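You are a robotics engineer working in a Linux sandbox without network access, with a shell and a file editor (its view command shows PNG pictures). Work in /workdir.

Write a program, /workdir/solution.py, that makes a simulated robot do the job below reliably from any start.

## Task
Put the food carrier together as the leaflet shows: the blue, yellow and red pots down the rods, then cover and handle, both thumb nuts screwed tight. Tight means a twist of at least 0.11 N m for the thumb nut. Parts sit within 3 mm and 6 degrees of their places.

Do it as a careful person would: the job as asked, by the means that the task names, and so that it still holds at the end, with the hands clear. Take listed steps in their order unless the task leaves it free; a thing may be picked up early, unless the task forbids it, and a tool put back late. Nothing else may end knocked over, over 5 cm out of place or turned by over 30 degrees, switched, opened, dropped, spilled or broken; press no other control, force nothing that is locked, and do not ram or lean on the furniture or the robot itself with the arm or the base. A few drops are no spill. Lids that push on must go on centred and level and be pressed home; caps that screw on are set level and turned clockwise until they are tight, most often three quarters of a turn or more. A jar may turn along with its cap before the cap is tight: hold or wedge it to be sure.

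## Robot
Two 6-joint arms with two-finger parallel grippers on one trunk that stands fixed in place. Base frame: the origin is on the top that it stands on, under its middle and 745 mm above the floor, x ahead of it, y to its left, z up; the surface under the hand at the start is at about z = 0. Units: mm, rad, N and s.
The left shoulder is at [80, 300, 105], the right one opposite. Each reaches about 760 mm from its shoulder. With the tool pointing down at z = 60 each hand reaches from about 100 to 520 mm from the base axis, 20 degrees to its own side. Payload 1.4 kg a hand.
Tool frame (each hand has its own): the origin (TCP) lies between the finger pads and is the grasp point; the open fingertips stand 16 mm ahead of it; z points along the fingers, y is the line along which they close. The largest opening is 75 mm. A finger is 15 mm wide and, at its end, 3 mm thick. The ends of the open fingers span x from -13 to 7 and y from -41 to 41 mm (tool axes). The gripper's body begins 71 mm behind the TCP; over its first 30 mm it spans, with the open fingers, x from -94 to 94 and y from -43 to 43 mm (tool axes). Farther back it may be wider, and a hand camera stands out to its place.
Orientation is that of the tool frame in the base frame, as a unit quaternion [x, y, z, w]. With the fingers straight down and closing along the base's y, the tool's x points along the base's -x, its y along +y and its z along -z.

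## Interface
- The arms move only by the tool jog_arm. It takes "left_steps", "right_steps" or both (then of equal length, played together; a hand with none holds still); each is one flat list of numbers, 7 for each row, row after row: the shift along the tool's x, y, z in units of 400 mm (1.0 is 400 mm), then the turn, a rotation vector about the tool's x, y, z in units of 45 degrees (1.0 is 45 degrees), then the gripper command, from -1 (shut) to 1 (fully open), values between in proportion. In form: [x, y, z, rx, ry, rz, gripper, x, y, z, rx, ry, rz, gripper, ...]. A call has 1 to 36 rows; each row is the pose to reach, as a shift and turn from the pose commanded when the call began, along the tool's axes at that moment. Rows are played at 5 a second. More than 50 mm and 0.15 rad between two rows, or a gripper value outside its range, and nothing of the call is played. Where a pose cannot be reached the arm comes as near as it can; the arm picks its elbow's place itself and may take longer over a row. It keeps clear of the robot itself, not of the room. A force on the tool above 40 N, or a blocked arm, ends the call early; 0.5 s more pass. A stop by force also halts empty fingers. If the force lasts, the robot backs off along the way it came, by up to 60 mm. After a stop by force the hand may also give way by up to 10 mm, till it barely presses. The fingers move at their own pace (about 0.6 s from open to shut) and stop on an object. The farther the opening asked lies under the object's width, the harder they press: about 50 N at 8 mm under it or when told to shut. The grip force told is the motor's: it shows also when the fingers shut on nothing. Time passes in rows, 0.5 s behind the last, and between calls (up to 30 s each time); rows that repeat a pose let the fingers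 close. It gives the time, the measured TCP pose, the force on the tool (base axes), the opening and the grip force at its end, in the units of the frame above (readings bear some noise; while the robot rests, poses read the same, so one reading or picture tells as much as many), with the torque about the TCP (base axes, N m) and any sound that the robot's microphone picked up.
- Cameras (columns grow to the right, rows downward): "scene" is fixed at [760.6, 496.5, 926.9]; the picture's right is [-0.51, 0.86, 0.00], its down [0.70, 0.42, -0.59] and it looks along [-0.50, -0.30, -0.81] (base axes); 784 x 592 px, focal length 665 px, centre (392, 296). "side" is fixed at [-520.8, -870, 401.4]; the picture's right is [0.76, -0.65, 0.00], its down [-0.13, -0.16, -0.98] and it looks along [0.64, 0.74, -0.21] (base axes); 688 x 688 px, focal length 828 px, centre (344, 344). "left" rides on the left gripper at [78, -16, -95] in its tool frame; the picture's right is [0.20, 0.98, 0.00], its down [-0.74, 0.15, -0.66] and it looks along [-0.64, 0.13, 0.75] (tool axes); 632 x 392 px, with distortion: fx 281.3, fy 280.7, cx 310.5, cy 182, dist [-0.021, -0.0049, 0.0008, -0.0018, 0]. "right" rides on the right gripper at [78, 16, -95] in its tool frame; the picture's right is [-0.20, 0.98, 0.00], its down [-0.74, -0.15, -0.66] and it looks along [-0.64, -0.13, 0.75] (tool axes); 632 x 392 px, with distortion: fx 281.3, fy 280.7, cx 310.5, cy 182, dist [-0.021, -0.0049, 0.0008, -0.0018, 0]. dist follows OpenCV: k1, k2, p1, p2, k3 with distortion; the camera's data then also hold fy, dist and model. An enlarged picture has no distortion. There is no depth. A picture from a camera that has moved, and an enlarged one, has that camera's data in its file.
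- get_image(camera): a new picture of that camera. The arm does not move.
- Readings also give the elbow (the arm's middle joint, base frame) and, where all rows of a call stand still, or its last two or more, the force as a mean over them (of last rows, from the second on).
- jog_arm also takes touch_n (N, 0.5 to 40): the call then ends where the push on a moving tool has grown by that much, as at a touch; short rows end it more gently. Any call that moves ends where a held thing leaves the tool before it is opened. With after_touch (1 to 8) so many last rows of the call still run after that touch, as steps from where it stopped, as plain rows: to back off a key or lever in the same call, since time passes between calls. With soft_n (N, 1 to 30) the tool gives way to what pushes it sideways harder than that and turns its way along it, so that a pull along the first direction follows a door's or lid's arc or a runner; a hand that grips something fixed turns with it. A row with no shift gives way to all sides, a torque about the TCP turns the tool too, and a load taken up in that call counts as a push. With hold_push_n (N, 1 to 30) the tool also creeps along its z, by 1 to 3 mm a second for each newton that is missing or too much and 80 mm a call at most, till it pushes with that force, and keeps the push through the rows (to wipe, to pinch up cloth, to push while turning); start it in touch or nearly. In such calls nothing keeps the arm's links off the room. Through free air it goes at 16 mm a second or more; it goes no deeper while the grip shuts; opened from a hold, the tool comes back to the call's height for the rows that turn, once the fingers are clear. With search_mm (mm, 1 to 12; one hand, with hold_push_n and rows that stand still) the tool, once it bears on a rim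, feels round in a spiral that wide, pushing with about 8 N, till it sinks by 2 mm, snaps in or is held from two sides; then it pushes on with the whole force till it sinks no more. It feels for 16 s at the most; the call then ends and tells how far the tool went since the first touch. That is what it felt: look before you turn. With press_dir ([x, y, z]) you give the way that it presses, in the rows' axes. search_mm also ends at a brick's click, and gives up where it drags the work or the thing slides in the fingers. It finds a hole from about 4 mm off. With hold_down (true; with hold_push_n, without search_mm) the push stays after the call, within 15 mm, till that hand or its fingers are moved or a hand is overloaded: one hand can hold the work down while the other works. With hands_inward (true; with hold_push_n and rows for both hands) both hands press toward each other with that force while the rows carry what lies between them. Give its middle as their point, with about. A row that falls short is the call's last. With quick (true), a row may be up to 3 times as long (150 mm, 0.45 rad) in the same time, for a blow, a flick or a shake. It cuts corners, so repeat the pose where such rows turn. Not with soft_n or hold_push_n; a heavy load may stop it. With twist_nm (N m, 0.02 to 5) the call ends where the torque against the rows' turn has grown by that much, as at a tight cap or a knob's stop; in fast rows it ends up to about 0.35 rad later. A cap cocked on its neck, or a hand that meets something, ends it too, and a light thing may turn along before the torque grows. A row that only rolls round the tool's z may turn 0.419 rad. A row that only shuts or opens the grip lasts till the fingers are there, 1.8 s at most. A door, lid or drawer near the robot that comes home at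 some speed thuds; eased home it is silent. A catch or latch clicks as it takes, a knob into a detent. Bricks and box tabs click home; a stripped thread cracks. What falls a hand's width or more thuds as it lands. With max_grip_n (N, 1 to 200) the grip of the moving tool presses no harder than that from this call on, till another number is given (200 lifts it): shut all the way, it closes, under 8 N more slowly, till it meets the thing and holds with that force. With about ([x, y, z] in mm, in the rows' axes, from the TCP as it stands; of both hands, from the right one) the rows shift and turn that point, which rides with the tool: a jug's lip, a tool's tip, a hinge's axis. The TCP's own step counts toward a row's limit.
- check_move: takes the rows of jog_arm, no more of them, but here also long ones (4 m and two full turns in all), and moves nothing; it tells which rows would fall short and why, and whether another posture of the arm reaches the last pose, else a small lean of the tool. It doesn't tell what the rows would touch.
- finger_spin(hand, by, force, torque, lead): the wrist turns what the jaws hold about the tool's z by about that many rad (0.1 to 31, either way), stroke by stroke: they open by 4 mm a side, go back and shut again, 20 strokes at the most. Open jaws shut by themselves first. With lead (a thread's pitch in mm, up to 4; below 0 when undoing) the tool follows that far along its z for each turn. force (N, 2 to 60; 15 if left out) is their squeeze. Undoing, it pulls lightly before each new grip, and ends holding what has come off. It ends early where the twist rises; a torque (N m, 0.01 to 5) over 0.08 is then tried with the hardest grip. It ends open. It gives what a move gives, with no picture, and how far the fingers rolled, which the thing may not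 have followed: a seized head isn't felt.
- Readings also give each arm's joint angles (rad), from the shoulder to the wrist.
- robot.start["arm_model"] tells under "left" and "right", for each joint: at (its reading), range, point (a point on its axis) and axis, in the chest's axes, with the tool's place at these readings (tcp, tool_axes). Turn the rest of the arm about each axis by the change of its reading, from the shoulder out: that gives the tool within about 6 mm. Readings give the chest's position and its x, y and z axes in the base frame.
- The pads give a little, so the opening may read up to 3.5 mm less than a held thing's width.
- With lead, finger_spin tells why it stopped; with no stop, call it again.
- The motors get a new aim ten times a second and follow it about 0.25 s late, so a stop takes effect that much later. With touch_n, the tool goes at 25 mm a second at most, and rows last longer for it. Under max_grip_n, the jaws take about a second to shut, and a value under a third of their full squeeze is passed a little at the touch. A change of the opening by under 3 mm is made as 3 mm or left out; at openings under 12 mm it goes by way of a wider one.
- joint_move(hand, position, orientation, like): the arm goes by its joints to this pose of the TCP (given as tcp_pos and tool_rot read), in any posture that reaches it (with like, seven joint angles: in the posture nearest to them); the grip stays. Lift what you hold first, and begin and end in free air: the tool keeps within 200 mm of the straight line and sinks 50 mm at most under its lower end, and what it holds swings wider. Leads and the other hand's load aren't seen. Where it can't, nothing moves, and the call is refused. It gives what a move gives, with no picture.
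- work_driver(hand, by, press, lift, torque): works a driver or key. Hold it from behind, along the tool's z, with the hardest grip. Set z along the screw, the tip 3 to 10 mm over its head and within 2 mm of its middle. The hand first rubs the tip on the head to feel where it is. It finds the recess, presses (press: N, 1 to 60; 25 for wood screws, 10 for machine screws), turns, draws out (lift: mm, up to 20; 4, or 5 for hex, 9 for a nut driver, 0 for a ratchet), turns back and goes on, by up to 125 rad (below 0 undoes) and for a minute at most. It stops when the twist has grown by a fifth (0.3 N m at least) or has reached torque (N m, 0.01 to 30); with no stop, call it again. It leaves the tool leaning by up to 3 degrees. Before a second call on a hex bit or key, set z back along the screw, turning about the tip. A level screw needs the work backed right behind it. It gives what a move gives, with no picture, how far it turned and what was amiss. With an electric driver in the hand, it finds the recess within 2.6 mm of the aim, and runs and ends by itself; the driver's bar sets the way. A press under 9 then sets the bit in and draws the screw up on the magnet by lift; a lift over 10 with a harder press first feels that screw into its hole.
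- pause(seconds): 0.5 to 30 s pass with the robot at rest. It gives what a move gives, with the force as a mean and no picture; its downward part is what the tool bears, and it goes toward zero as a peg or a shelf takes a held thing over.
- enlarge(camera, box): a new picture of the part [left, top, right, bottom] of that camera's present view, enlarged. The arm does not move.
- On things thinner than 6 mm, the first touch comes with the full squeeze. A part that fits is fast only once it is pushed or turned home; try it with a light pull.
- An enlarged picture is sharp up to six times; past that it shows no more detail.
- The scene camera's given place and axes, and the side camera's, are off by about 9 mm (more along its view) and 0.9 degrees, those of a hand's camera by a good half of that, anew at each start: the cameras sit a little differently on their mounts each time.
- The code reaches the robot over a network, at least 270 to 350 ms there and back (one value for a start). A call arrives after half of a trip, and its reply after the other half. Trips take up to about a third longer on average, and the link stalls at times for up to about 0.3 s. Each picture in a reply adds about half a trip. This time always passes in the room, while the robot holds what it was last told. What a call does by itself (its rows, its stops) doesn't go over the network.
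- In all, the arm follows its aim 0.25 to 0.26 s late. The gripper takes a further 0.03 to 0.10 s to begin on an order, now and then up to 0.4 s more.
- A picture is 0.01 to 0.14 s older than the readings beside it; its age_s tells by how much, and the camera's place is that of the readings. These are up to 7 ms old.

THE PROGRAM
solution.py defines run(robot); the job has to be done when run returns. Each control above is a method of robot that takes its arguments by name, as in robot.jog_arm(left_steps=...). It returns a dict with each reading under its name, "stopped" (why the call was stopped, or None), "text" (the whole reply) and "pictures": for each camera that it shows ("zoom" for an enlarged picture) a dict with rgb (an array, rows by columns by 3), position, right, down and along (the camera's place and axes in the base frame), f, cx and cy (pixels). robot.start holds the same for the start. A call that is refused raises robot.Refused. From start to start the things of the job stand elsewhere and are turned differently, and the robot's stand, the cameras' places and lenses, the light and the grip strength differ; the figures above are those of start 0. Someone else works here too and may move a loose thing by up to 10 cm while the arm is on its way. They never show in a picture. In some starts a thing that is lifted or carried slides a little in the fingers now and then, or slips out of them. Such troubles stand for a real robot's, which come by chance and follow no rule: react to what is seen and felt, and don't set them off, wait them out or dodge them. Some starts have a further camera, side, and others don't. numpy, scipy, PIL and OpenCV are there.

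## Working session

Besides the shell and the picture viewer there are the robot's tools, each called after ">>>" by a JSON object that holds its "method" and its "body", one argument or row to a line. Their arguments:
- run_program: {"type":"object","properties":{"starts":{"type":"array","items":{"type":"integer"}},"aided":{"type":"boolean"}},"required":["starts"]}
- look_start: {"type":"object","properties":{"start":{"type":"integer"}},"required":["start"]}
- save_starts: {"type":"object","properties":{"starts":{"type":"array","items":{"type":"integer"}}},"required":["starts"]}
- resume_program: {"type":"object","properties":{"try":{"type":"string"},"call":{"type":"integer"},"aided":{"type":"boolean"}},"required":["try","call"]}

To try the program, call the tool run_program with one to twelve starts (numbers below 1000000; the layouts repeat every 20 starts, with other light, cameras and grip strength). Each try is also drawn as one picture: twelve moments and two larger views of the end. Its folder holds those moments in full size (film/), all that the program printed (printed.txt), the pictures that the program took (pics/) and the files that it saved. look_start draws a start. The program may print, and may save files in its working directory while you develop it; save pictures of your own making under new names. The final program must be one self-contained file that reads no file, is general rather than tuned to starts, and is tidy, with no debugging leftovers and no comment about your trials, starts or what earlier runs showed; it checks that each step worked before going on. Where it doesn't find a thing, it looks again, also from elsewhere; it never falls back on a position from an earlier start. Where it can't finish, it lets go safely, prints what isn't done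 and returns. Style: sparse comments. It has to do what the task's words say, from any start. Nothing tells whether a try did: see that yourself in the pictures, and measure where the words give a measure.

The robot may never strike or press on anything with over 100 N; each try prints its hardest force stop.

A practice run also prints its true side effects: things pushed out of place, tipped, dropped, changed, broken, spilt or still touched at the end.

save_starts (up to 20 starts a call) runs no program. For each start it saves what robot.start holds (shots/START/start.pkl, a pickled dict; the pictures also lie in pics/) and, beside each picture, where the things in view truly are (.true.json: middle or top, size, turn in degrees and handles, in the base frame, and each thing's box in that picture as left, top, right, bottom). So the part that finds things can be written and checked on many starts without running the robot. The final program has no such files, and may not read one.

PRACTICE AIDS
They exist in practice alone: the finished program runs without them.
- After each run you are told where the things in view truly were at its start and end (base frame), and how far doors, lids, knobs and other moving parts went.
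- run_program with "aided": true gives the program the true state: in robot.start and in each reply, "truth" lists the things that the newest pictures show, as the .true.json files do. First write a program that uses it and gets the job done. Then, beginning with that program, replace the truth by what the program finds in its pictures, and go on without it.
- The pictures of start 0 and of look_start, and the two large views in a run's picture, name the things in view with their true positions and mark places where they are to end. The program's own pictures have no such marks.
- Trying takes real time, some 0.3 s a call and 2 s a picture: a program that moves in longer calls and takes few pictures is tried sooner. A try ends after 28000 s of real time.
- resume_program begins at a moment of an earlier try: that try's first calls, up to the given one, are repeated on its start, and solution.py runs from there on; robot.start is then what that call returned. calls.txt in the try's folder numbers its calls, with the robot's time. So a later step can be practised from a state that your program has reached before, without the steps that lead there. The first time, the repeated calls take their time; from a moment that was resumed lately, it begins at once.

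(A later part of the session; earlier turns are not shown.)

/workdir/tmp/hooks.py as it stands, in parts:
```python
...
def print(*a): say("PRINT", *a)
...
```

>>> {"method": "run_program", "body": {
  "starts": [100,101,103,105,109,111,113,114,115,116,117,119],
  "aided": false
}}

```text
start 100: the program ran to its end; ended at 1790 s after 923 calls; force stops 0; side effects: none; picture: runs/032_start100/film.png
truly, at the start (base frame, mm): carrier frame middle [389.0, 76.0, 76.0], turned 127.0 degrees; blue enamel pot middle [320.0, -133.0, 27.0], turned 0.0 degrees; yellow enamel pot middle [308.0, 550.0, 27.0], turned 0.0 degrees; red enamel pot middle [307.0, 400.0, 27.0], turned 0.0 degrees; enamel cover middle [320.0, -283.0, 20.0], turned 0.0 degrees; carrying handle middle [442.0, 475.0, 32.0], turned -90.0 degrees; thumb nut middle [452.0, -148.0, 13.0], turned -90.0 degrees; thumb nut middle [452.0, -228.0, 13.0], turned -90.0 degrees; cover tray middle [355.0, -208.0, 6.0], turned -90.0 degrees; pot tray middle [342.0, 475.0, 6.0], turned -90.0 degrees; grooved pillar middle [296.0, -313.0, -110.0], turned -90.0 degrees; food carrier leaflet middle [605.0, 127.0, 133.0], turned -90.0 degrees; linen tray middle [505.0, -203.0, -157.0], turned -90.0 degrees; pane tray middle [200.0, -203.0, -149.0], turned -90.0 degrees
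truly, at the end (base frame, mm): carrier frame middle [387.0, 65.0, 76.0], turned 116.0 degrees; blue enamel pot middle [388.0, 64.0, 27.0], turned -63.0 degrees; yellow enamel pot middle [387.0, 64.0, 67.0], turned -63.0 degrees; red enamel pot middle [388.0, 65.0, 107.0], turned -63.0 degrees; enamel cover middle [388.0, 65.0, 137.0], turned 117.0 degrees; carrying handle middle [388.0, 66.0, 164.0], turned 116.0 degrees; thumb nut middle [419.0, 0.0, 149.0], turned -121.0 degrees; thumb nut middle [355.0, 129.0, 149.0], turned -108.0 degrees; pot tray middle [342.0, 475.0, 6.0], turned -90.0 degrees; cover tray middle [355.0, -208.0, 6.0], turned -90.0 degrees; grooved pillar middle [296.0, -313.0, -110.0], turned -90.0 degrees; balcony door left sash middle [289.0, 741.0, 362.0], slid to 0.0 (shut 0.0, open 600.0); food carrier leaflet middle [605.0, 127.0, 133.0], turned -90.0 degrees; pane tray middle [200.0, -203.0, -149.0], turned -90.0 degrees
truly, parts that move: balcony door left sash slides from 0 (shut) to 600 (open) mm: 0 at the start, 0 to 0 on the way, 0 at the end
The food carrier is put together and both thumb nuts are tight.

start 101: the program ran to its end; ended at 2070 s after 1040 calls; force stops 0; side effects: none; picture: runs/032_start101/film.png
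truly, at the start (base frame, mm): carrier frame middle [389.0, 165.0, 76.0], turned -72.0 degrees; blue enamel pot middle [320.0, -83.0, 27.0], turned 0.0 degrees; yellow enamel pot middle [305.0, 605.0, 27.0], turned 2.0 degrees; red enamel pot middle [310.0, 455.0, 27.0], turned 2.0 degrees; enamel cover middle [320.0, -233.0, 20.0], turned 0.0 degrees; carrying handle middle [443.0, 535.0, 32.0], turned -88.0 degrees; thumb nut middle [452.0, -98.0, 13.0], turned -90.0 degrees; thumb nut middle [452.0, -178.0, 13.0], turned -90.0 degrees; cover tray middle [355.0, -158.0, 6.0], turned -90.0 degrees; food carrier leaflet middle [609.0, 262.0, 133.0], turned -91.0 degrees; pot tray middle [343.0, 532.0, 6.0], turned -88.0 degrees
truly, at the end (base frame, mm): carrier frame middle [373.0, 153.0, 76.0], turned -123.0 degrees; blue enamel pot middle [372.0, 152.0, 27.0], turned -123.0 degrees; yellow enamel pot middle [372.0, 152.0, 67.0], turned -123.0 degrees; red enamel pot middle [373.0, 153.0, 107.0], turned -124.0 degrees; enamel cover middle [372.0, 153.0, 137.0], turned 57.0 degrees; carrying handle middle [374.0, 153.0, 164.0], turned 56.0 degrees; thumb nut middle [333.0, 93.0, 149.0], turned 169.0 degrees; thumb nut middle [412.0, 213.0, 149.0], turned 164.0 degrees; pot tray middle [343.0, 532.0, 6.0], turned -88.0 degrees; cover tray middle [355.0, -158.0, 6.0], turned -90.0 degrees; food carrier leaflet middle [609.0, 262.0, 133.0], turned -91.0 degrees; balcony door left sash middle [289.0, 791.0, 362.0], slid to 0.0 (shut 0.0, open 600.0)
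truly, parts that move: balcony door left sash slides from 0 (shut) to 600 (open) mm: 0 at the start, 0 to 0 on the way, 0 at the end
The food carrier is put together and both thumb nuts are tight.

start 103: the program ran to its end; ended at 2286 s after 1165 calls; force stops 0; side effects: none; picture: runs/032_start103/film.png
truly, at the start (base frame, mm): carrier frame middle [400.0, 175.0, 76.0], turned 80.0 degrees; blue enamel pot middle [320.0, -133.0, 27.0], turned 0.0 degrees; yellow enamel pot middle [320.0, 537.0, 27.0], turned 0.0 degrees; red enamel pot middle [320.0, 387.0, 27.0], turned 0.0 degrees; enamel cover middle [320.0, -283.0, 20.0], turned 0.0 degrees; carrying handle middle [455.0, 462.0, 32.0], turned -90.0 degrees; thumb nut middle [452.0, -148.0, 13.0], turned -90.0 degrees; thumb nut middle [452.0, -228.0, 13.0], turned -90.0 degrees; cover tray middle [355.0, -208.0, 6.0], turned -90.0 degrees; pot tray middle [355.0, 462.0, 6.0], turned -90.0 degrees; food carrier leaflet middle [605.0, 127.0, 133.0], turned -90.0 degrees; pane tray middle [200.0, -203.0, -149.0], turned -90.0 degrees
truly, at the end (base frame, mm): carrier frame middle [392.0, 159.0, 76.0], turned 14.0 degrees; blue enamel pot middle [392.0, 158.0, 28.0], turned 13.0 degrees; yellow enamel pot middle [392.0, 159.0, 67.0], turned -167.0 degrees; red enamel pot middle [391.0, 159.0, 107.0], turned -167.0 degrees; enamel cover middle [391.0, 159.0, 137.0], turned 14.0 degrees; carrying handle middle [391.0, 159.0, 164.0], turned -166.0 degrees; thumb nut middle [322.0, 142.0, 149.0], turned 105.0 degrees; thumb nut middle [462.0, 176.0, 149.0], turned -143.0 degrees; cover tray middle [355.0, -208.0, 6.0], turned -90.0 degrees; pot tray middle [355.0,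 462.0, 6.0], turned -90.0 degrees; pane tray middle [200.0, -203.0, -149.0], turned -90.0 degrees; balcony door left sash middle [289.0, 741.0, 362.0], slid to 0.0 (shut 0.0, open 600.0); food carrier leaflet middle [605.0, 127.0, 133.0], turned -90.0 degrees
truly, parts that move: balcony door left sash slides from 0 (shut) to 600 (open) mm: 0 at the start, 0 to 0 on the way, 0 at the end
cover: the left arm was stopped in row 7 (left hand): the held thing left the tool; the commanded pose is now the measured one
first thumb nut: the carrier is not where it was
The food carrier is put together and both thumb nuts are tight.

start 105: the program ran to its end; ended at 1993 s after 1025 calls; force stops 0; side effects: none; picture: runs/032_start105/film.png
truly, at the start (base frame, mm): carrier frame middle [385.0, 116.0, 76.0], turned 9.0 degrees; blue enamel pot middle [320.0, -133.0, 27.0], turned 0.0 degrees; yellow enamel pot middle [310.0, 545.0, 27.0], turned -2.0 degrees; red enamel pot middle [279.0, 397.0, 27.0], turned -173.0 degrees; enamel cover middle [320.0, -283.0, 20.0], turned 0.0 degrees; carrying handle middle [442.0, 465.0, 32.0], turned -92.0 degrees; thumb nut middle [452.0, -148.0, 13.0], turned -90.0 degrees; thumb nut middle [452.0, -228.0, 13.0], turned -90.0 degrees; cover tray middle [355.0, -208.0, 6.0], turned -90.0 degrees; pot tray middle [342.0, 469.0, 6.0], turned -92.0 degrees; grooved pillar middle [296.0, -313.0, -110.0], turned -90.0 degrees; food carrier leaflet middle [605.0, 127.0, 133.0], turned -90.0 degrees; grooved pillar middle [232.0, -313.0, -110.0], turned -90.0 degrees; folded teal t-shirt middle [506.0, -198.0, -127.0], turned -89.0 degrees; folded teal t-shirt middle [505.0, -206.0, -148.0], turned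 -91.0 degrees; linen tray middle [505.0, -203.0, -157.0], turned -90.0 degrees
truly, at the end (base frame, mm): carrier frame middle [377.0, 129.0, 76.0], turned -13.0 degrees; blue enamel pot middle [376.0, 130.0, 27.0], turned -14.0 degrees; yellow enamel pot middle [377.0, 129.0, 67.0], turned -13.0 degrees; red enamel pot middle [377.0, 129.0, 107.0], turned 166.0 degrees; enamel cover middle [377.0, 129.0, 137.0], turned -14.0 degrees; carrying handle middle [377.0, 129.0, 164.0], turned 168.0 degrees; thumb nut middle [307.0, 146.0, 149.0], turned -122.0 degrees; thumb nut middle [447.0, 113.0, 149.0], turned -165.0 degrees; pot tray middle [342.0, 469.0, 6.0], turned -92.0 degrees; cover tray middle [355.0, -208.0, 6.0], turned -90.0 degrees; grooved pillar middle [296.0, -313.0, -110.0], turned -90.0 degrees; grooved pillar middle [232.0, -313.0, -110.0], turned -90.0 degrees; grooved pillar middle [168.0, -313.0, -110.0], turned -90.0 degrees; balcony door left sash middle [289.0, 741.0, 362.0], slid to 0.0 (shut 0.0, open 600.0); grooved pillar middle [104.0, -313.0, -110.0], turned -90.0 degrees; green glass pane middle [140.0, -218.0, -113.0], turned -90.0 degrees
truly, parts that move: balcony door left sash slides from 0 (shut) to 600 (open) mm: 0 at the start, 0 to 0 on the way, 0 at the end
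The food carrier is put together and both thumb nuts are tight.

start 109: the program ran to its end; ended at 1976 s after 998 calls; force stops 0; side effects: none; picture: runs/032_start109/film.png
truly, at the start (base frame, mm): carrier frame middle [391.0, 64.0, 76.0], turned 125.0 degrees; blue enamel pot middle [320.0, -183.0, 27.0], turned 0.0 degrees; yellow enamel pot middle [320.0, 487.0, 27.0], turned 0.0 degrees; red enamel pot middle [305.0, 322.0, 27.0], turned 166.0 degrees; enamel cover middle [320.0, -333.0, 20.0], turned 0.0 degrees; carrying handle middle [455.0, 412.0, 32.0], turned -90.0 degrees; thumb nut middle [452.0, -198.0, 13.0], turned -90.0 degrees; thumb nut middle [452.0, -278.0, 13.0], turned -90.0 degrees; cover tray middle [355.0, -258.0, 6.0], turned -90.0 degrees; pot tray middle [355.0, 412.0, 6.0], turned -90.0 degrees; grooved pillar middle [296.0, -363.0, -110.0], turned -90.0 degrees; red glass pane middle [260.0, -268.0, -113.0], turned -90.0 degrees; folded teal t-shirt middle [506.0, -248.0, -127.0], turned -89.0 degrees; folded teal t-shirt middle [505.0, -256.0, -148.0], turned -91.0 degrees; grooved pillar middle [232.0, -363.0, -110.0], turned -90.0 degrees; food carrier leaflet middle [605.0, 77.0, 133.0], turned -90.0 degrees
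truly, at the end (base frame, mm): carrier frame middle [386.0, 67.0, 76.0], turned 104.0 degrees; blue enamel pot middle [386.0, 66.0, 27.0], turned -76.0 degrees; yellow enamel pot middle [386.0, 66.0, 67.0], turned -76.0 degrees; red enamel pot middle [386.0, 67.0, 107.0], turned 105.0 degrees; enamel cover middle [387.0, 68.0, 137.0], turned 104.0 degrees; carrying handle middle [387.0, 67.0, 164.0], turned 104.0 degrees; thumb nut middle [368.0, 137.0, 149.0], turned -155.0 degrees; thumb nut middle [404.0, -3.0, 149.0], turned -119.0 degrees; pot tray middle [355.0, 412.0, 6.0], turned -90.0 degrees; cover tray middle [355.0, -258.0, 6.0], turned -90.0 degrees; balcony door left sash middle [289.0, 691.0, 362.0], slid to 0.0 (shut 0.0, open 600.0); grooved pillar middle [296.0, -363.0, -110.0], turned -90.0 degrees; grooved pillar middle [232.0, -363.0, -110.0], turned -90.0 degrees; red glass pane middle [260.0, -268.0, -113.0], turned -90.0 degrees; pane tray middle [200.0, -253.0, -149.0], turned -90.0 degrees
truly, parts that move: balcony door left sash slides from 0 (shut) to 600 (open) mm: 0 at the start, 0 to 0 on the way, 0 at the end
The food carrier is put together and both thumb nuts are tight.

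start 111: the program ran to its end; ended at 1730 s after 903 calls; force stops 0; side effects: none; picture: runs/032_start111/film.png
truly, at the start (base frame, mm): carrier frame middle [396.0, 168.0, 76.0], turned 112.0 degrees; blue enamel pot middle [320.0, -133.0, 27.0], turned 0.0 degrees; yellow enamel pot middle [320.0, 537.0, 27.0], turned 0.0 degrees; red enamel pot middle [320.0, 387.0, 27.0], turned 0.0 degrees; enamel cover middle [320.0, -283.0, 20.0], turned 0.0 degrees; carrying handle middle [455.0, 462.0, 32.0], turned -90.0 degrees; thumb nut middle [452.0, -148.0, 13.0], turned -90.0 degrees; thumb nut middle [452.0, -228.0, 13.0], turned -90.0 degrees; cover tray middle [355.0, -208.0, 6.0], turned -90.0 degrees; pot tray middle [355.0, 462.0, 6.0], turned -90.0 degrees; food carrier leaflet middle [608.0, 133.0, 133.0], turned -89.0 degrees
truly, at the end (base frame, mm): carrier frame middle [382.0, 162.0, 76.0], turned 81.0 degrees; blue enamel pot middle [382.0, 161.0, 27.0], turned -99.0 degrees; yellow enamel pot middle [383.0, 161.0, 67.0], turned -99.0 degrees; red enamel pot middle [383.0, 162.0, 107.0], turned -99.0 degrees; enamel cover middle [382.0, 161.0, 137.0], turned 80.0 degrees; carrying handle middle [382.0, 162.0, 164.0], turned 80.0 degrees; thumb nut middle [394.0, 233.0, 149.0], turned -158.0 degrees; thumb nut middle [370.0, 91.0, 149.0], turned 180.0 degrees; cover tray middle [355.0, -208.0, 6.0], turned -90.0 degrees; pot tray middle [355.0, 462.0, 6.0], turned -90.0 degrees; balcony door left sash middle [289.0, 741.0, 362.0], slid to 0.0 (shut 0.0, open 600.0); food carrier leaflet middle [608.0, 133.0, 133.0], turned -89.0 degrees
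truly, parts that move: balcony door left sash slides from 0 (shut) to 600 (open) mm: 0 at the start, 0 to 0 on the way, 0 at the end
The food carrier is put together and both thumb nuts are tight.

start 113: the program ran to its end; ended at 2021 s after 1018 calls; force stops 0; side effects: none; picture: runs/032_start113/film.png
truly, at the start (base frame, mm): carrier frame middle [368.0, 158.0, 76.0], turned -81.0 degrees; blue enamel pot middle [320.0, -133.0, 27.0], turned 0.0 degrees; yellow enamel pot middle [320.0, 537.0, 27.0], turned 0.0 degrees; red enamel pot middle [320.0, 387.0, 27.0], turned 0.0 degrees; enamel cover middle [320.0, -283.0, 20.0], turned 0.0 degrees; carrying handle middle [455.0, 462.0, 32.0], turned -90.0 degrees; thumb nut middle [452.0, -148.0, 13.0], turned -90.0 degrees; thumb nut middle [452.0, -228.0, 13.0], turned -90.0 degrees; cover tray middle [355.0, -208.0, 6.0], turned -90.0 degrees; pot tray middle [355.0, 462.0, 6.0], turned -90.0 degrees; food carrier leaflet middle [609.0, 120.0, 133.0], turned -90.0 degrees
truly, at the end (base frame, mm): carrier frame middle [367.0, 154.0, 76.0], turned -97.0 degrees; blue enamel pot middle [367.0, 153.0, 27.0], turned -97.0 degrees; yellow enamel pot middle [368.0, 154.0, 67.0], turned -96.0 degrees; red enamel pot middle [367.0, 154.0, 107.0], turned -96.0 degrees; enamel cover middle [368.0, 154.0, 137.0], turned 83.0 degrees; carrying handle middle [367.0, 156.0, 164.0], turned 83.0 degrees; thumb nut middle [359.0, 83.0, 149.0], turned -105.0 degrees; thumb nut middle [375.0, 226.0, 149.0], turned 46.0 degrees; pot tray middle [355.0, 462.0, 6.0], turned -90.0 degrees; cover tray middle [355.0, -208.0, 6.0], turned -90.0 degrees; balcony door left sash middle [289.0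, 741.0, 362.0], slid to 0.0 (shut 0.0, open 600.0); food carrier leaflet middle [609.0, 120.0, 133.0], turned -90.0 degrees
truly, parts that move: balcony door left sash slides from 0 (shut) to 600 (open) mm: 0 at the start, 0 to 0 on the way, 0 at the end
The food carrier is put together and both thumb nuts are tight.

start 114: the program ran to its end; ended at 1895 s after 1007 calls; force stops 0; side effects: none; picture: runs/032_start114/film.png
truly, at the start (base frame, mm): carrier frame middle [392.0, 142.0, 76.0], turned -97.0 degrees; blue enamel pot middle [320.0, -133.0, 27.0], turned 0.0 degrees; yellow enamel pot middle [300.0, 543.0, 27.0], turned -1.0 degrees; red enamel pot middle [260.0, 382.0, 27.0], turned -88.0 degrees; enamel cover middle [320.0, -283.0, 20.0], turned 0.0 degrees; carrying handle middle [434.0, 466.0, 32.0], turned -91.0 degrees; thumb nut middle [452.0, -148.0, 13.0], turned -90.0 degrees; thumb nut middle [452.0, -228.0, 13.0], turned -90.0 degrees; cover tray middle [355.0, -208.0, 6.0], turned -90.0 degrees; pot tray middle [334.0, 467.0, 6.0], turned -91.0 degrees; food carrier leaflet middle [605.0, 127.0, 133.0], turned -90.0 degrees; pane tray middle [200.0, -203.0, -149.0], turned -90.0 degrees
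truly, at the end (base frame, mm): carrier frame middle [383.0, 139.0, 76.0], turned -130.0 degrees; blue enamel pot middle [384.0, 138.0, 27.0], turned 50.0 degrees; yellow enamel pot middle [383.0, 139.0, 67.0], turned -130.0 degrees; red enamel pot middle [384.0, 139.0, 107.0], turned -130.0 degrees; enamel cover middle [383.0, 138.0, 137.0], turned 50.0 degrees; carrying handle middle [384.0, 139.0, 164.0], turned -130.0 degrees; thumb nut middle [336.0, 84.0, 149.0], turned 140.0 degrees; thumb nut middle [429.0, 194.0, 149.0], turned -126.0 degrees; cover tray middle [355.0, -208.0, 6.0], turned -90.0 degrees; pot tray middle [334.0, 467.0, 6.0], turned -91.0 degrees; pane tray middle [200.0, -203.0, -149.0], turned -90.0 degrees; balcony door left sash middle [289.0, 741.0, 362.0], slid to 0.0 (shut 0.0, open 600.0); food carrier leaflet middle [605.0, 127.0, 133.0], turned -90.0 degrees
truly, parts that move: balcony door left sash slides from 0 (shut) to 600 (open) mm: 0 at the start, 0 to 0 on the way, 0 at the end
The food carrier is put together and both thumb nuts are tight.

start 115: the program ran to its end; ended at 1756 s after 905 calls; force stops 0; side effects: none; picture: runs/032_start115/film.png
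truly, at the start (base frame, mm): carrier frame middle [382.0, 63.0, 76.0], turned 109.0 degrees; blue enamel pot middle [320.0, -183.0, 27.0], turned 0.0 degrees; yellow enamel pot middle [312.0, 516.0, 27.0], turned -2.0 degrees; red enamel pot middle [308.0, 366.0, 27.0], turned -2.0 degrees; enamel cover middle [320.0, -333.0, 20.0], turned 0.0 degrees; carrying handle middle [445.0, 437.0, 32.0], turned -92.0 degrees; thumb nut middle [452.0, -198.0, 13.0], turned -90.0 degrees; thumb nut middle [452.0, -278.0, 13.0], turned -90.0 degrees; cover tray middle [355.0, -258.0, 6.0], turned -90.0 degrees; pot tray middle [345.0, 440.0, 6.0], turned -92.0 degrees; food carrier leaflet middle [609.0, 160.0, 133.0], turned -90.0 degrees; grooved pillar middle [296.0, -363.0, -110.0], turned -90.0 degrees; folded teal t-shirt middle [505.0, -256.0, -148.0], turned -91.0 degrees; grooved pillar middle [232.0, -363.0, -110.0], turned -90.0 degrees; linen tray middle [505.0, -253.0, -157.0], turned -90.0 degrees; grooved pillar middle [168.0, -363.0, -110.0], turned -90.0 degrees
truly, at the end (base frame, mm): carrier frame middle [373.0, 61.0, 76.0], turned 85.0 degrees; blue enamel pot middle [373.0, 60.0, 27.0], turned -95.0 degrees; yellow enamel pot middle [373.0, 60.0, 67.0], turned -95.0 degrees; red enamel pot middle [373.0, 60.0, 107.0], turned -95.0 degrees; enamel cover middle [374.0, 62.0, 137.0], turned 85.0 degrees; carrying handle middle [374.0, 61.0, 164.0], turned 85.0 degrees; thumb nut middle [379.0, 133.0, 149.0], turned -131.0 degrees; thumb nut middle [367.0, -11.0, 149.0], turned -168.0 degrees; cover tray middle [355.0, -258.0, 6.0], turned -90.0 degrees; grooved pillar middle [296.0, -363.0, -110.0], turned -90.0 degrees; pot tray middle [345.0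, 440.0, 6.0], turned -92.0 degrees; grooved pillar middle [232.0, -363.0, -110.0], turned -90.0 degrees; grooved pillar middle [168.0, -363.0, -110.0], turned -90.0 degrees; balcony door left sash middle [289.0, 691.0, 362.0], slid to 0.0 (shut 0.0, open 600.0); pane tray middle [200.0, -253.0, -149.0], turned -90.0 degrees; folded teal t-shirt middle [505.0, -256.0, -148.0], turned -91.0 degrees
truly, parts that move: balcony door left sash slides from 0 (shut) to 600 (open) mm: 0 at the start, 0 to 0 on the way, 0 at the end
cover: it is no longer where it was
The food carrier is put together and both thumb nuts are tight.

start 116: the program ran to its end; ended at 2096 s after 1077 calls; force stops 0; side effects: none; picture: runs/032_start116/film.png
truly, at the start (base frame, mm): carrier frame middle [387.0, 164.0, 76.0], turned -74.0 degrees; blue enamel pot middle [320.0, -133.0, 27.0], turned 0.0 degrees; yellow enamel pot middle [320.0, 537.0, 27.0], turned 0.0 degrees; red enamel pot middle [320.0, 387.0, 27.0], turned 0.0 degrees; enamel cover middle [320.0, -283.0, 20.0], turned 0.0 degrees; carrying handle middle [455.0, 462.0, 32.0], turned -90.0 degrees; thumb nut middle [452.0, -148.0, 13.0], turned -90.0 degrees; thumb nut middle [452.0, -228.0, 13.0], turned -90.0 degrees; cover tray middle [355.0, -208.0, 6.0], turned -90.0 degrees; pot tray middle [355.0, 462.0, 6.0], turned -90.0 degrees; grooved pillar middle [296.0, -313.0, -110.0], turned -90.0 degrees; food carrier leaflet middle [607.0, 121.0, 133.0], turned -89.0 degrees; grooved pillar middle [232.0, -313.0, -110.0], turned -90.0 degrees; folded teal t-shirt middle [505.0, -206.0, -148.0], turned -91.0 degrees; linen tray middle [505.0, -203.0, -157.0], turned -90.0 degrees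; pane tray middle [200.0, -203.0, -149.0], turned -90.0 degrees
truly, at the end (base frame, mm): carrier frame middle [380.0, 160.0, 76.0], turned -104.0 degrees; blue enamel pot middle [380.0, 159.0, 27.0], turned -104.0 degrees; yellow enamel pot middle [381.0, 160.0, 67.0], turned -104.0 degrees; red enamel pot middle [380.0, 160.0, 107.0], turned -104.0 degrees; enamel cover middle [379.0, 160.0, 137.0], turned 76.0 degrees; carrying handle middle [381.0, 161.0, 164.0], turned 76.0 degrees; thumb nut middle [363.0, 90.0, 149.0], turned -125.0 degrees; thumb nut middle [397.0, 230.0, 149.0], turned -67.0 degrees; pot tray middle [355.0, 462.0, 6.0], turned -90.0 degrees; cover tray middle [355.0, -208.0, 6.0], turned -90.0 degrees; grooved pillar middle [296.0, -313.0, -110.0], turned -90.0 degrees; grooved pillar middle [232.0, -313.0, -110.0], turned -90.0 degrees; balcony door left sash middle [289.0, 741.0, 362.0], slid to 0.0 (shut 0.0, open 600.0); food carrier leaflet middle [607.0, 121.0, 133.0], turned -89.0 degrees; pane tray middle [200.0, -203.0, -149.0], turned -90.0 degrees
truly, parts that move: balcony door left sash slides from 0 (shut) to 600 (open) mm: 0 at the start, 0 to 0 on the way, 0 at the end
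The food carrier is put together and both thumb nuts are tight.

start 117: the program ran to its end; ended at 1926 s after 999 calls; force stops 0; side effects: none; picture: runs/032_start117/film.png
truly, at the start (base frame, mm): carrier frame middle [395.0, 165.0, 76.0], turned 90.0 degrees; blue enamel pot middle [320.0, -133.0, 27.0], turned 0.0 degrees; yellow enamel pot middle [320.0, 537.0, 27.0], turned 0.0 degrees; red enamel pot middle [320.0, 387.0, 27.0], turned 0.0 degrees; enamel cover middle [320.0, -283.0, 20.0], turned 0.0 degrees; carrying handle middle [455.0, 462.0, 32.0], turned -90.0 degrees; thumb nut middle [452.0, -148.0, 13.0], turned -90.0 degrees; thumb nut middle [452.0, -228.0, 13.0], turned -90.0 degrees; cover tray middle [355.0, -208.0, 6.0], turned -90.0 degrees; pot tray middle [355.0, 462.0, 6.0], turned -90.0 degrees; grooved pillar middle [296.0, -313.0, -110.0], turned -90.0 degrees; food carrier leaflet middle [605.0, 127.0, 133.0], turned -90.0 degrees; folded teal t-shirt middle [506.0, -198.0, -127.0], turned -89.0 degrees; folded teal t-shirt middle [505.0, -206.0, -148.0], turned -91.0 degrees; linen tray middle [505.0, -203.0, -157.0], turned -90.0 degrees; pane tray middle [200.0, -203.0, -149.0], turned -90.0 degrees
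truly, at the end (base frame, mm): carrier frame middle [389.0, 164.0, 76.0], turned 68.0 degrees; blue enamel pot middle [390.0, 165.0, 27.0], turned 68.0 degrees; yellow enamel pot middle [390.0, 163.0, 67.0], turned -111.0 degrees; red enamel pot middle [390.0, 164.0, 107.0], turned -111.0 degrees; enamel cover middle [389.0, 165.0, 137.0], turned 69.0 degrees; carrying handle middle [391.0, 164.0, 164.0], turned -112.0 degrees; thumb nut middle [363.0, 97.0, 149.0], turned -174.0 degrees; thumb nut middle [416.0, 231.0, 149.0], turned -58.0 degrees; cover tray middle [355.0, -208.0, 6.0], turned -90.0 degrees; grooved pillar middle [296.0, -313.0, -110.0], turned -90.0 degrees; pot tray middle [355.0, 462.0, 6.0], turned -90.0 degrees; folded teal t-shirt middle [506.0, -198.0, -127.0], turned -89.0 degrees; pane tray middle [200.0, -203.0, -149.0], turned -90.0 degrees; folded teal t-shirt middle [505.0, -206.0, -148.0], turned -91.0 degrees; linen tray middle [505.0, -203.0, -157.0], turned -90.0 degrees; balcony door left sash middle [289.0, 741.0, 362.0], slid to 0.0 (shut 0.0, open 600.0)
truly, parts that move: balcony door left sash slides from 0 (shut) to 600 (open) mm: 0 at the start, 0 to 0 on the way, 0 at the end; brown carton left bottom flap turns from 90 (shut) to 0 (open) degrees: 0 at the start, 0 to 0 on the way, 0 at the end
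The food carrier is put together and both thumb nuts are tight.

start 119: the program ran to its end; ended at 2072 s after 1027 calls; force stops 0; side effects: none; picture: runs/032_start119/film.png
truly, at the start (base frame, mm): carrier frame middle [378.0, 155.0, 76.0], turned 74.0 degrees; blue enamel pot middle [320.0, -133.0, 27.0], turned 0.0 degrees; yellow enamel pot middle [320.0, 537.0, 27.0], turned 0.0 degrees; red enamel pot middle [320.0, 387.0, 27.0], turned 0.0 degrees; enamel cover middle [320.0, -283.0, 20.0], turned 0.0 degrees; carrying handle middle [455.0, 462.0, 32.0], turned -90.0 degrees; thumb nut middle [452.0, -148.0, 13.0], turned -90.0 degrees; thumb nut middle [452.0, -228.0, 13.0], turned -90.0 degrees; cover tray middle [355.0, -208.0, 6.0], turned -90.0 degrees; pot tray middle [355.0, 462.0, 6.0], turned -90.0 degrees; grooved pillar middle [296.0, -313.0, -110.0], turned -90.0 degrees; food carrier leaflet middle [609.0, 125.0, 133.0], turned -89.0 degrees; grooved pillar middle [232.0, -313.0, -110.0], turned -90.0 degrees; folded teal t-shirt middle [505.0, -206.0, -148.0], turned -91.0 degrees; linen tray middle [505.0, -203.0, -157.0], turned -90.0 degrees; grooved pillar middle [168.0, -313.0, -110.0], turned -90.0 degrees
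truly, at the end (base frame, mm): carrier frame middle [376.0, 163.0, 76.0], turned 26.0 degrees; blue enamel pot middle [377.0, 163.0, 27.0], turned 26.0 degrees; yellow enamel pot middle [377.0, 162.0, 67.0], turned -154.0 degrees; red enamel pot middle [377.0, 162.0, 107.0], turned -154.0 degrees; enamel cover middle [378.0, 163.0, 137.0], turned 26.0 degrees; carrying handle middle [377.0, 163.0, 164.0], turned -153.0 degrees; thumb nut middle [312.0, 131.0, 149.0], turned -117.0 degrees; thumb nut middle [441.0, 195.0, 149.0], turned 57.0 degrees; pot tray middle [355.0, 462.0, 6.0], turned -90.0 degrees; cover tray middle [356.0, -207.0, 6.0], turned -90.0 degrees; grooved pillar middle [296.0, -313.0, -110.0], turned -90.0 degrees; grooved pillar middle [232.0, -313.0, -110.0], turned -90.0 degrees; grooved pillar middle [168.0, -313.0, -110.0], turned -90.0 degrees; balcony door left sash middle [289.0, 741.0, 362.0], slid to 0.0 (shut 0.0, open 600.0); food carrier leaflet middle [609.0, 125.0, 133.0], turned -89.0 degrees
truly, parts that move: balcony door left sash slides from 0 (shut) to 600 (open) mm: 0 at the start, 0 to 0 on the way, 0 at the end
The food carrier is put together and both thumb nuts are tight.
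```

```bash
cd /workdir; cmp solution.py runs/032_start100/solution.py && echo same; ls runs/032_start103 runs/032_start103/film; tail -12 runs/032_start100/calls.txt | cut -c1-260; grep -il "crack" runs/032_start*/calls.txt; grep -i -h -o "thud[^;]*\|crack[^;]*" runs/032_start*/calls.txt | sort | uniq -c
```

```text
same
runs/032_start103:
calls.txt
film
film.png
pics
printed.txt
solution.py

runs/032_start103/film:
00_0s.png
01_55s.png
02_118s.png
03_202s.png
04_321s.png
05_504s.png
06_775s.png
07_964s.png
08_1193s.png
09_1477s.png
10_1923s.png
11_2286s.png
912 1770.8 s jog_arm
913 1771.1 s enlarge
914 1771.6 s enlarge
915 1775.5 s jog_arm
916 1775.8 s enlarge
917 1776.2 s enlarge
918 1779.8 s jog_arm
919 1780.1 s enlarge
920 1780.6 s enlarge
921 1783.1 s jog_arm
922 1785.8 s jog_arm
923 1789.9 s jog_arm
```

View /workdir/runs/032_start103/film.png

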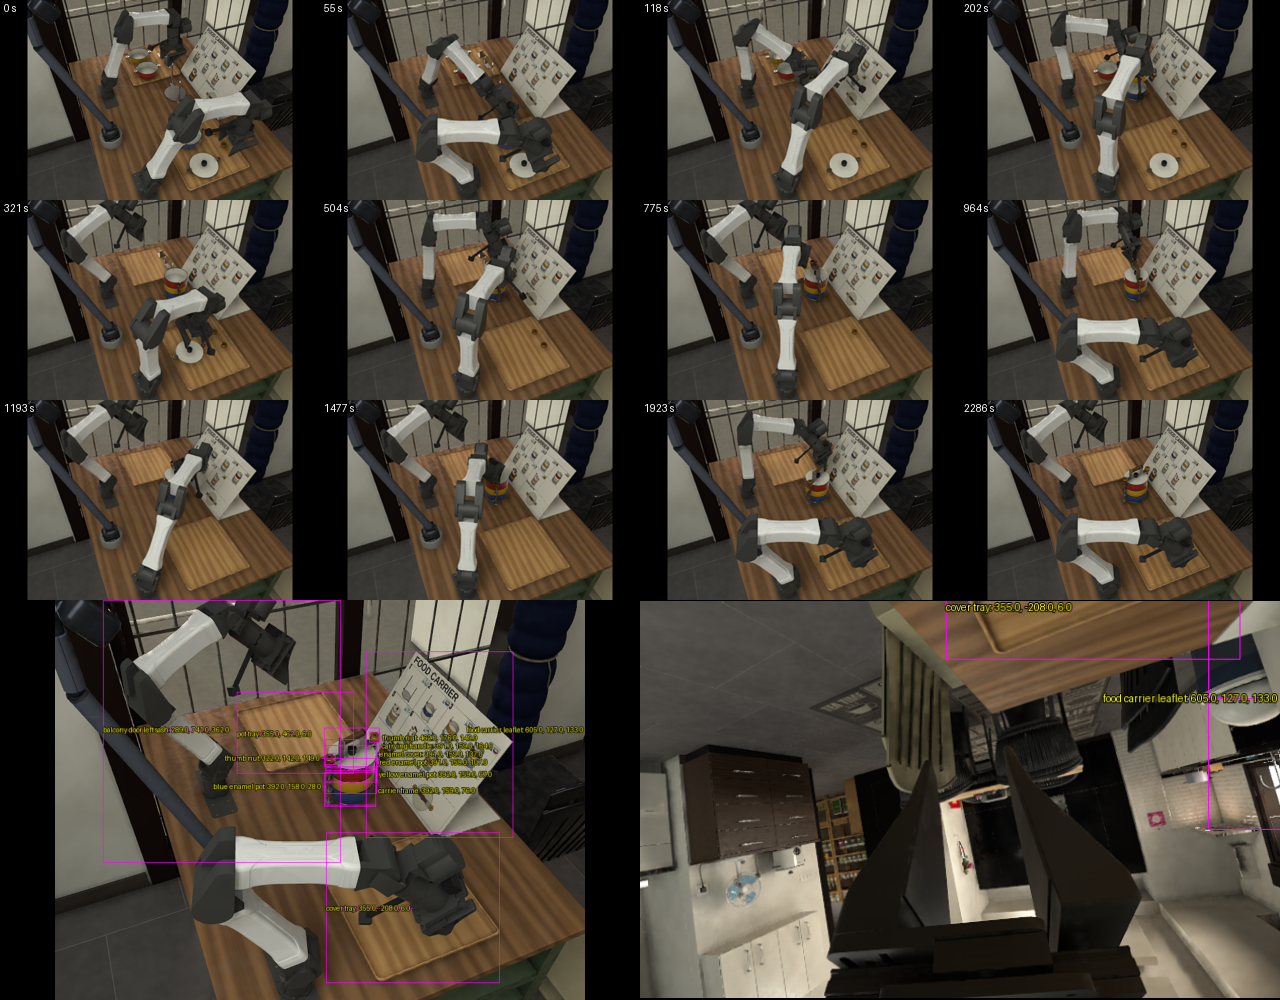

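```bash
cd /workdir && for s in 42 43 44 46 47 48 49 50 51 52 55 58; do echo "== $s: $(grep -E 'TIGHT' runs/031_start$s/log.txt | sed -E 's/.*TIGHT (first|second) thumb nut went ([0-9.]+) twist ([-0-9.]+).*yaw ([-0-9.]+).*/\1 w\2 t\3 y\4/' | tr '\n' '|') start $(grep 'SETTLED second' runs/031_start$s/log.txt | tail -1 | sed -E 's/.*frame \([^y]*yaw ([-0-9.]+).*/\1/')"; done; cat tmp/prof.py; cat tmp/along.py
```

```text
== 42: second w12.53 t0.182 y-6.2|first w12.86 t0.235 y-9.8|second w0.04 t0.230 y-14.2|first w0.04 t0.434 y-14.8| start 2.9
== 43: second w9.26 t0.190 y64.7|first w5.15 t0.227 y60.1|second w0.31 t0.243 y53.8|first w0.07 t0.187 y49.1| start 81.2
== 44: second w10.91 t0.252 y44.0|first w5.00 t0.333 y35.2|second w0.32 t0.294 y31.5|first w0.12 t0.252 y25.2| start 64.0
== 46: second w7.55 t0.249 y98.4|first w5.86 t0.240 y94.7|second w0.00 t0.401 y90.9|first w0.29 t0.322 y88.0| start 97.6
== 47: second w4.80 t0.244 y88.9|first w5.85 t0.326 y82.7|second w0.34 t0.217 y77.5|first w0.00 t0.322 y72.5| start 94.6
== 48: second w10.38 t0.221 y83.5|first w8.84 t0.347 y68.5|second w0.43 t0.500 y60.9|first w0.38 t0.247 y57.4| start 90.9
== 49: second w6.14 t0.244 y125.9|first w8.25 t0.250 y118.4|second w0.05 t0.322 y115.0|first w0.44 t0.294 y110.3| start 125.7
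== 50: second w6.66 t0.305 y157.8|first w6.61 t0.324 y148.5|second w0.48 t0.424 y146.0|first w0.00 t0.363 y143.1| start 160.6
== 51: second w0.64 t0.215 y95.7|first w6.68 t0.397 y89.8|second w0.24 t0.325 y86.5|first w0.00 t0.233 y77.6| start 110.7
== 52: second w14.76 t0.235 y63.9|first w8.51 t0.263 y56.1|second w0.00 t0.276 y52.1|first w0.00 t0.272 y46.7| start 84.1
== 55: second w13.07 t0.305 y111.2|first w6.47 t0.212 y106.3|second w0.03 t0.256 y103.3|first w0.00 t0.332 y100.0| start 109.1
== 58: second w13.77 t0.250 y90.9|first w7.32 t0.377 y85.7|second w0.46 t0.291 y77.6|first w0.00 t0.251 y72.1| start 105.0
import sys,re,glob,numpy as np
run=sys.argv[1]
allp={'first':[], 'second':[]}
for d in sorted(glob.glob(f'runs/{run}_start*')):
    seq={'first':[], 'second':[]};nut=None
    for l in open(d+'/log.txt'):
        if 'SCREWER' in l: nut=l.split()[3]
        m=re.search(r' turn \w+ (\S+) of \S+ twist (\S+) height (\S+)',l)
        if m: seq[nut].append([float(m[1]),float(m[2]),0.0]); continue
        m=re.search(r'along (\S+) of (\S+) yaw',l)
        if m and float(m[2])>0: seq[nut][-1][2]=float(m[1])
    for n in seq:
        a=np.array(seq[n])
        if not len(a): continue
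        x=np.cumsum(a[:,0]-a[:,2]); tot=x[-1]; x-=tot
        allp[n]+=list(zip(x,a[:,1],a[:,0],a[:,2]))
        if len(sys.argv)>2: print(d[-7:],n,'%.0f'%tot,' '.join('%.0f:%02.0f%s'%(-xx,100*t,'/%.0f'%al if al>1 else '') for xx,(an,t,al) in zip(x,a) if xx>-130))
for n,p in allp.items():
    p=np.array(p); print(n)
    for lo,hi in zip([-2500,-600,-400,-300,-200,-150,-100,-70,-45,-25,-10,-3],[-600,-400,-300,-200,-150,-100,-70,-45,-25,-10,-3,9]):
        s=(p[:,0]>lo)&(p[:,0]<=hi)
        print('  %5d..%4d n%3d twist %.3f sd %.3f  along/step %.2f'%(lo,hi,s.sum(),p[s,1].mean(),p[s,1].std(),p[s,3].mean()))
import sys,re,glob
run=sys.argv[1]; thr=float(sys.argv[2]) if len(sys.argv)>2 else 2.5
for d in sorted(glob.glob(f'runs/{run}_start*')):
    out=[];last=None;turn=''
    for l in open(d+'/log.txt'):
        if 'SCREWER' in l: out.append('| '+' '.join(l.split()[3:4]+l.split()[6:]))
        if ' turn ' in l:
            m=re.search(r'(c\d+) turn \w+ (\S+) of \S+ twist (\S+) height (\S+) F \[(.*?)\]',l); turn='%s %s° tw%s h%s F[%s]'%(m[1],m[2],m[3][:-1],m[4],' '.join(m[5].split()))
        m=re.search(r'along (\S+) of (\S+) yaw (\S+)',l)
        if m and abs(float(m[1]))>thr: out.append(f'\n      {m[1]}/{m[2]} after {turn}')
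    print(d[-8:],' '.join(out))
```

```bash
cd /workdir && grep -n "pause" runs/032_start103/calls.txt; ls runs/032_start103/pics | wc -l; ls runs/032_start103/pics | tail -5; awk '$2>1050' runs/032_start103/calls.txt | awk '{printf "%s:%s:%s ", $1, int($2), substr($4,1,1)} END {print ""}' | cut -c1-3500
```

```text
240:240 422.4 s pause
978:978 1953.6 s pause
1356
994_zoom.png
997_zoom.json
997_zoom.png
998_zoom.json
998_zoom.png
579:1055:j 580:1060:j 581:1061:e 582:1061:e 583:1063:j 584:1069:j 585:1073:j 586:1074:e 587:1074:e 588:1080:j 589:1085:j 590:1085:e 591:1086:e 592:1092:j 593:1096:j 594:1097:e 595:1097:e 596:1099:j 597:1101:j 598:1106:j 599:1112:j 600:1112:e 601:1113:e 602:1118:j 603:1123:j 604:1124:e 605:1124:e 606:1130:j 607:1135:j 608:1135:e 609:1136:e 610:1142:j 611:1146:j 612:1147:e 613:1147:e 614:1153:j 615:1154:j 616:1157:j 617:1158:e 618:1163:j 619:1171:j 620:1171:e 621:1172:e 622:1175:j 623:1175:e 624:1176:e 625:1178:j 626:1180:j 627:1187:j 628:1193:j 629:1193:e 630:1194:e 631:1196:j 632:1198:j 633:1204:j 634:1211:j 635:1211:e 636:1212:e 637:1214:j 638:1215:j 639:1222:j 640:1228:j 641:1228:e 642:1229:e 643:1231:j 644:1233:j 645:1240:j 646:1246:j 647:1246:e 648:1247:e 649:1249:j 650:1256:j 651:1262:j 652:1262:e 653:1263:e 654:1265:j 655:1267:j 656:1274:j 657:1280:j 658:1280:e 659:1281:e 660:1283:j 661:1285:j 662:1292:j 663:1298:j 664:1298:e 665:1299:e 666:1301:j 667:1303:j 668:1310:j 669:1316:j 670:1316:e 671:1317:e 672:1319:j 673:1321:j 674:1328:j 675:1334:j 676:1334:e 677:1335:e 678:1337:j 679:1339:j 680:1345:j 681:1351:j 682:1351:e 683:1352:e 684:1354:j 685:1356:j 686:1363:j 687:1369:j 688:1370:e 689:1370:e 690:1372:j 691:1379:j 692:1385:j 693:1386:e 694:1386:e 695:1389:j 696:1395:j 697:1402:j 698:1402:e 699:1402:e 700:1405:j 701:1407:j 702:1413:j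 703:1419:j 704:1420:e 705:1420:e 706:1423:j 707:1429:j 708:1433:j 709:1433:e 710:1434:e 711:1441:j 712:1441:e 713:1442:e 714:1444:j 715:1445:j 716:1451:j 717:1451:e 718:1452:e 719:1457:j 720:1457:e 721:1458:e 722:1463:j 723:1463:e 724:1464:e 725:1470:j 726:1470:e 727:1471:e 728:1476:j 729:1477:e 730:1477:e 731:1484:j 732:1485:e 733:1485:e 734:1493:j 735:1493:e 736:1494:e 737:1496:j 738:1502:j 739:1502:e 740:1503:e 741:1508:j 742:1508:e 743:1509:e 744:1515:j 745:1515:e 746:1516:e 747:1521:j 748:1522:e 749:1522:e 750:1528:j 751:1528:e 752:1529:e 753:1535:j 754:1535:e 755:1536:e 756:1543:j 757:1544:e 758:1544:e 759:1546:j 760:1552:j 761:1552:e 762:1553:e 763:1557:j 764:1558:e 765:1558:e 766:1563:j 767:1563:e 768:1564:e 769:1568:j 770:1568:e 771:1569:e 772:1574:j 773:1574:e 774:1575:e 775:1579:j 776:1579:e 777:1580:e 778:1585:j 779:1585:e 780:1585:e 781:1590:j 782:1590:e 783:1591:e 784:1598:j 785:1598:e 786:1598:e 787:1601:j 788:1602:j 789:1607:j 790:1607:e 791:1608:e 792:1612:j 793:1612:e 794:1613:e 795:1617:j 796:1618:e 797:1618:e 798:1623:j 799:1623:e 800:1624:e 801:1628:j 802:1628:e 803:1629:e 804:1633:j 805:1634:e 806:1634:e 807:1639:j 808:1639:e 809:1640:e 810:1644:j 811:1644:e 812:1645:e 813:1650:j 814:1650:e 815:1651:e 816:1658:j 817:1658:e 818:1659:e 819:1661:j 820:1663:j 821:1667:j 822:1667:e 823:1668:e 824:1672:j 825:1672:e 826:1673:e 827:1678:j 828:1678:e 829:1678:e 830:1683:j 831:1683:e 832:1683:e 833:1688:j 834:1688:e 835:1689:e 836:1693:j 837:1694:e 838:1694:e 839:1699:j 840:1699:e 841:1700:e 842:1704:j 843:1704:e 844:1705:e 845:1710:j 846:1710:e 847:1711:e 848:1718:j 849:1718:e 850:1718:e 851:1721:j 852:1725:j 853:1725:e 854:1726:e 855:1731:j 856:1731:e 857:1731:e 858:1735:j 859:1736:e 860:1736:e 861:1740:j 862:1741:e 863:1741:e 864:1745:j 865:1746:e 866:1746:e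 867:1750:j 868:1751:e 869:1751:e 870:1755:j 871:1756:e 872:1756:e 873:1760:j 874:1760:e 875:1761:e 876:1764:j 877:1765:e 878:1765:e 879:1768:j 880:1769:e 881:1769:e 882:1773:j 883:1773:e 884:1774:e 885:1777:j 886:1777:e 887:1778:e 888:1782:j 889:1782:e 890:1783:e 891:1786:j 892:1787:e 893:1787:e 894:1791:j 895:1791:e 896:1791:e 89
```

```bash
cd /workdir && awk '$1>=895 && $1<=1000' runs/032_start103/calls.txt | awk '{printf "%s:%s:%s ", $1, int($2), substr($4,1,1)} END {print ""}'; ls runs/032_start103/pics | grep png | sort -n | awk -F_ '$1>=940 && $1<=990' | tr '\n' ' '; cat runs/032_start103/pics/976_zoom.json; cat tmp/mont.py
```

```text
895:1791:e 896:1791:e 897:1798:j 898:1799:e 899:1799:e 900:1801:j 901:1803:j 902:1806:j 903:1806:e 904:1807:e 905:1811:j 906:1811:e 907:1812:e 908:1815:j 909:1816:e 910:1816:e 911:1820:j 912:1820:e 913:1821:e 914:1825:j 915:1825:e 916:1826:e 917:1829:j 918:1830:e 919:1830:e 920:1835:j 921:1835:e 922:1836:e 923:1839:j 924:1840:e 925:1840:e 926:1843:j 927:1846:j 928:1846:e 929:1852:j 930:1856:j 931:1856:e 932:1857:e 933:1862:j 934:1862:e 935:1863:e 936:1865:j 937:1867:j 938:1872:j 939:1872:e 940:1873:e 941:1879:j 942:1879:e 943:1880:e 944:1885:j 945:1886:e 946:1886:e 947:1892:j 948:1892:e 949:1893:e 950:1895:j 951:1897:j 952:1901:j 953:1901:e 954:1902:e 955:1906:j 956:1907:e 957:1907:e 958:1913:j 959:1914:e 960:1914:e 961:1920:j 962:1920:e 963:1921:e 964:1923:j 965:1925:j 966:1929:j 967:1929:e 968:1930:e 969:1936:j 970:1936:e 971:1937:e 972:1942:j 973:1943:e 974:1943:e 975:1949:j 976:1949:e 977:1950:e 978:1953:p 979:1954:j 980:1957:j 981:1960:j 982:1961:e 983:1962:e 984:1964:e 985:1969:j 986:1969:e 987:1970:e 988:1973:j 989:1973:e 990:1974:e 991:1976:j 992:1978:j 993:1983:j 994:1983:e 995:1984:e 996:1988:j 997:1988:e 998:1989:e 999:1991:j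 1000:1993:j 
940_zoom.png 942_zoom.png 943_zoom.png 945_zoom.png 946_zoom.png 948_zoom.png 949_zoom.png 951_zoom.png 952_zoom.png 954_zoom.png 955_zoom.png 957_zoom.png 958_zoom.png 960_zoom.png 961_zoom.png 963_zoom.png 964_zoom.png 968_zoom.png 969_zoom.png 971_zoom.png 972_zoom.png 974_zoom.png 975_zoom.png 977_zoom.png 978_zoom.png 981_zoom.png 982_zoom.png 984_zoom.png 985_zoom.png 987_zoom.png 988_zoom.png 990_zoom.png import sys, cv2, numpy as np
out=sys.argv[1]; cols=int(sys.argv[2]); w=int(sys.argv[3]); fs=sys.argv[4:]
ims=[cv2.imread(f) for f in fs]
ims=[cv2.resize(i,(w,int(round(i.shape[0]*w/i.shape[1]))),interpolation=cv2.INTER_AREA) for i in ims]
h=max(i.shape[0] for i in ims)
o=[]
for i,f in zip(ims,fs):
    i=cv2.copyMakeBorder(i,0,h-i.shape[0],0,0,cv2.BORDER_CONSTANT)
    cv2.putText(i,f.split('/')[-1][:-4],(4,14),0,0.45,(0,255,0),1); o.append(i)
while len(o)%cols: o.append(np.zeros_like(o[0]))
cv2.imwrite(out,np.vstack([np.hstack(o[k:k+cols]) for k in range(0,len(o),cols)]))cat: runs/032_start103/pics/976_zoom.json: No such file or directory
```

```bash
cd /workdir && cat > tmp/zooms.py <<'E'
import sys,glob,json,os
def zooms(d):
    calls=[l.split() for l in open(d+'/calls.txt') if 'enlarge' in l]
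    pics=sorted(glob.glob(d+'/pics/*_zoom.png'),key=lambda f:int(os.path.basename(f).split('_')[0]))
    assert len(calls)==len(pics),(len(calls),len(pics))
    out=[]
    for c,p in zip(calls,pics):
        j=json.load(open(p[:-4]+'.json')); out.append((int(c[0]),float(c[1]),p,j['position'][2]>700))
    return out
if __name__=='__main__':
    z=zooms(sys.argv[1]); want=list(map(int,sys.argv[2:]))
    print(' '.join(min((x for x in z if x[3]==(w>0)),key=lambda x:abs(x[0]-abs(w)))[2] for w in want))
E
rm -f tmp/a.png; python3 tmp/mont.py tmp/a.png 5 300 $(python3 tmp/zooms.py runs/032_start103 520 611 700 760 820 880 923 939 953 967 970 973 976 -974 -977 984 1020 1080 1130 1160)
```

```text
(no output)
```

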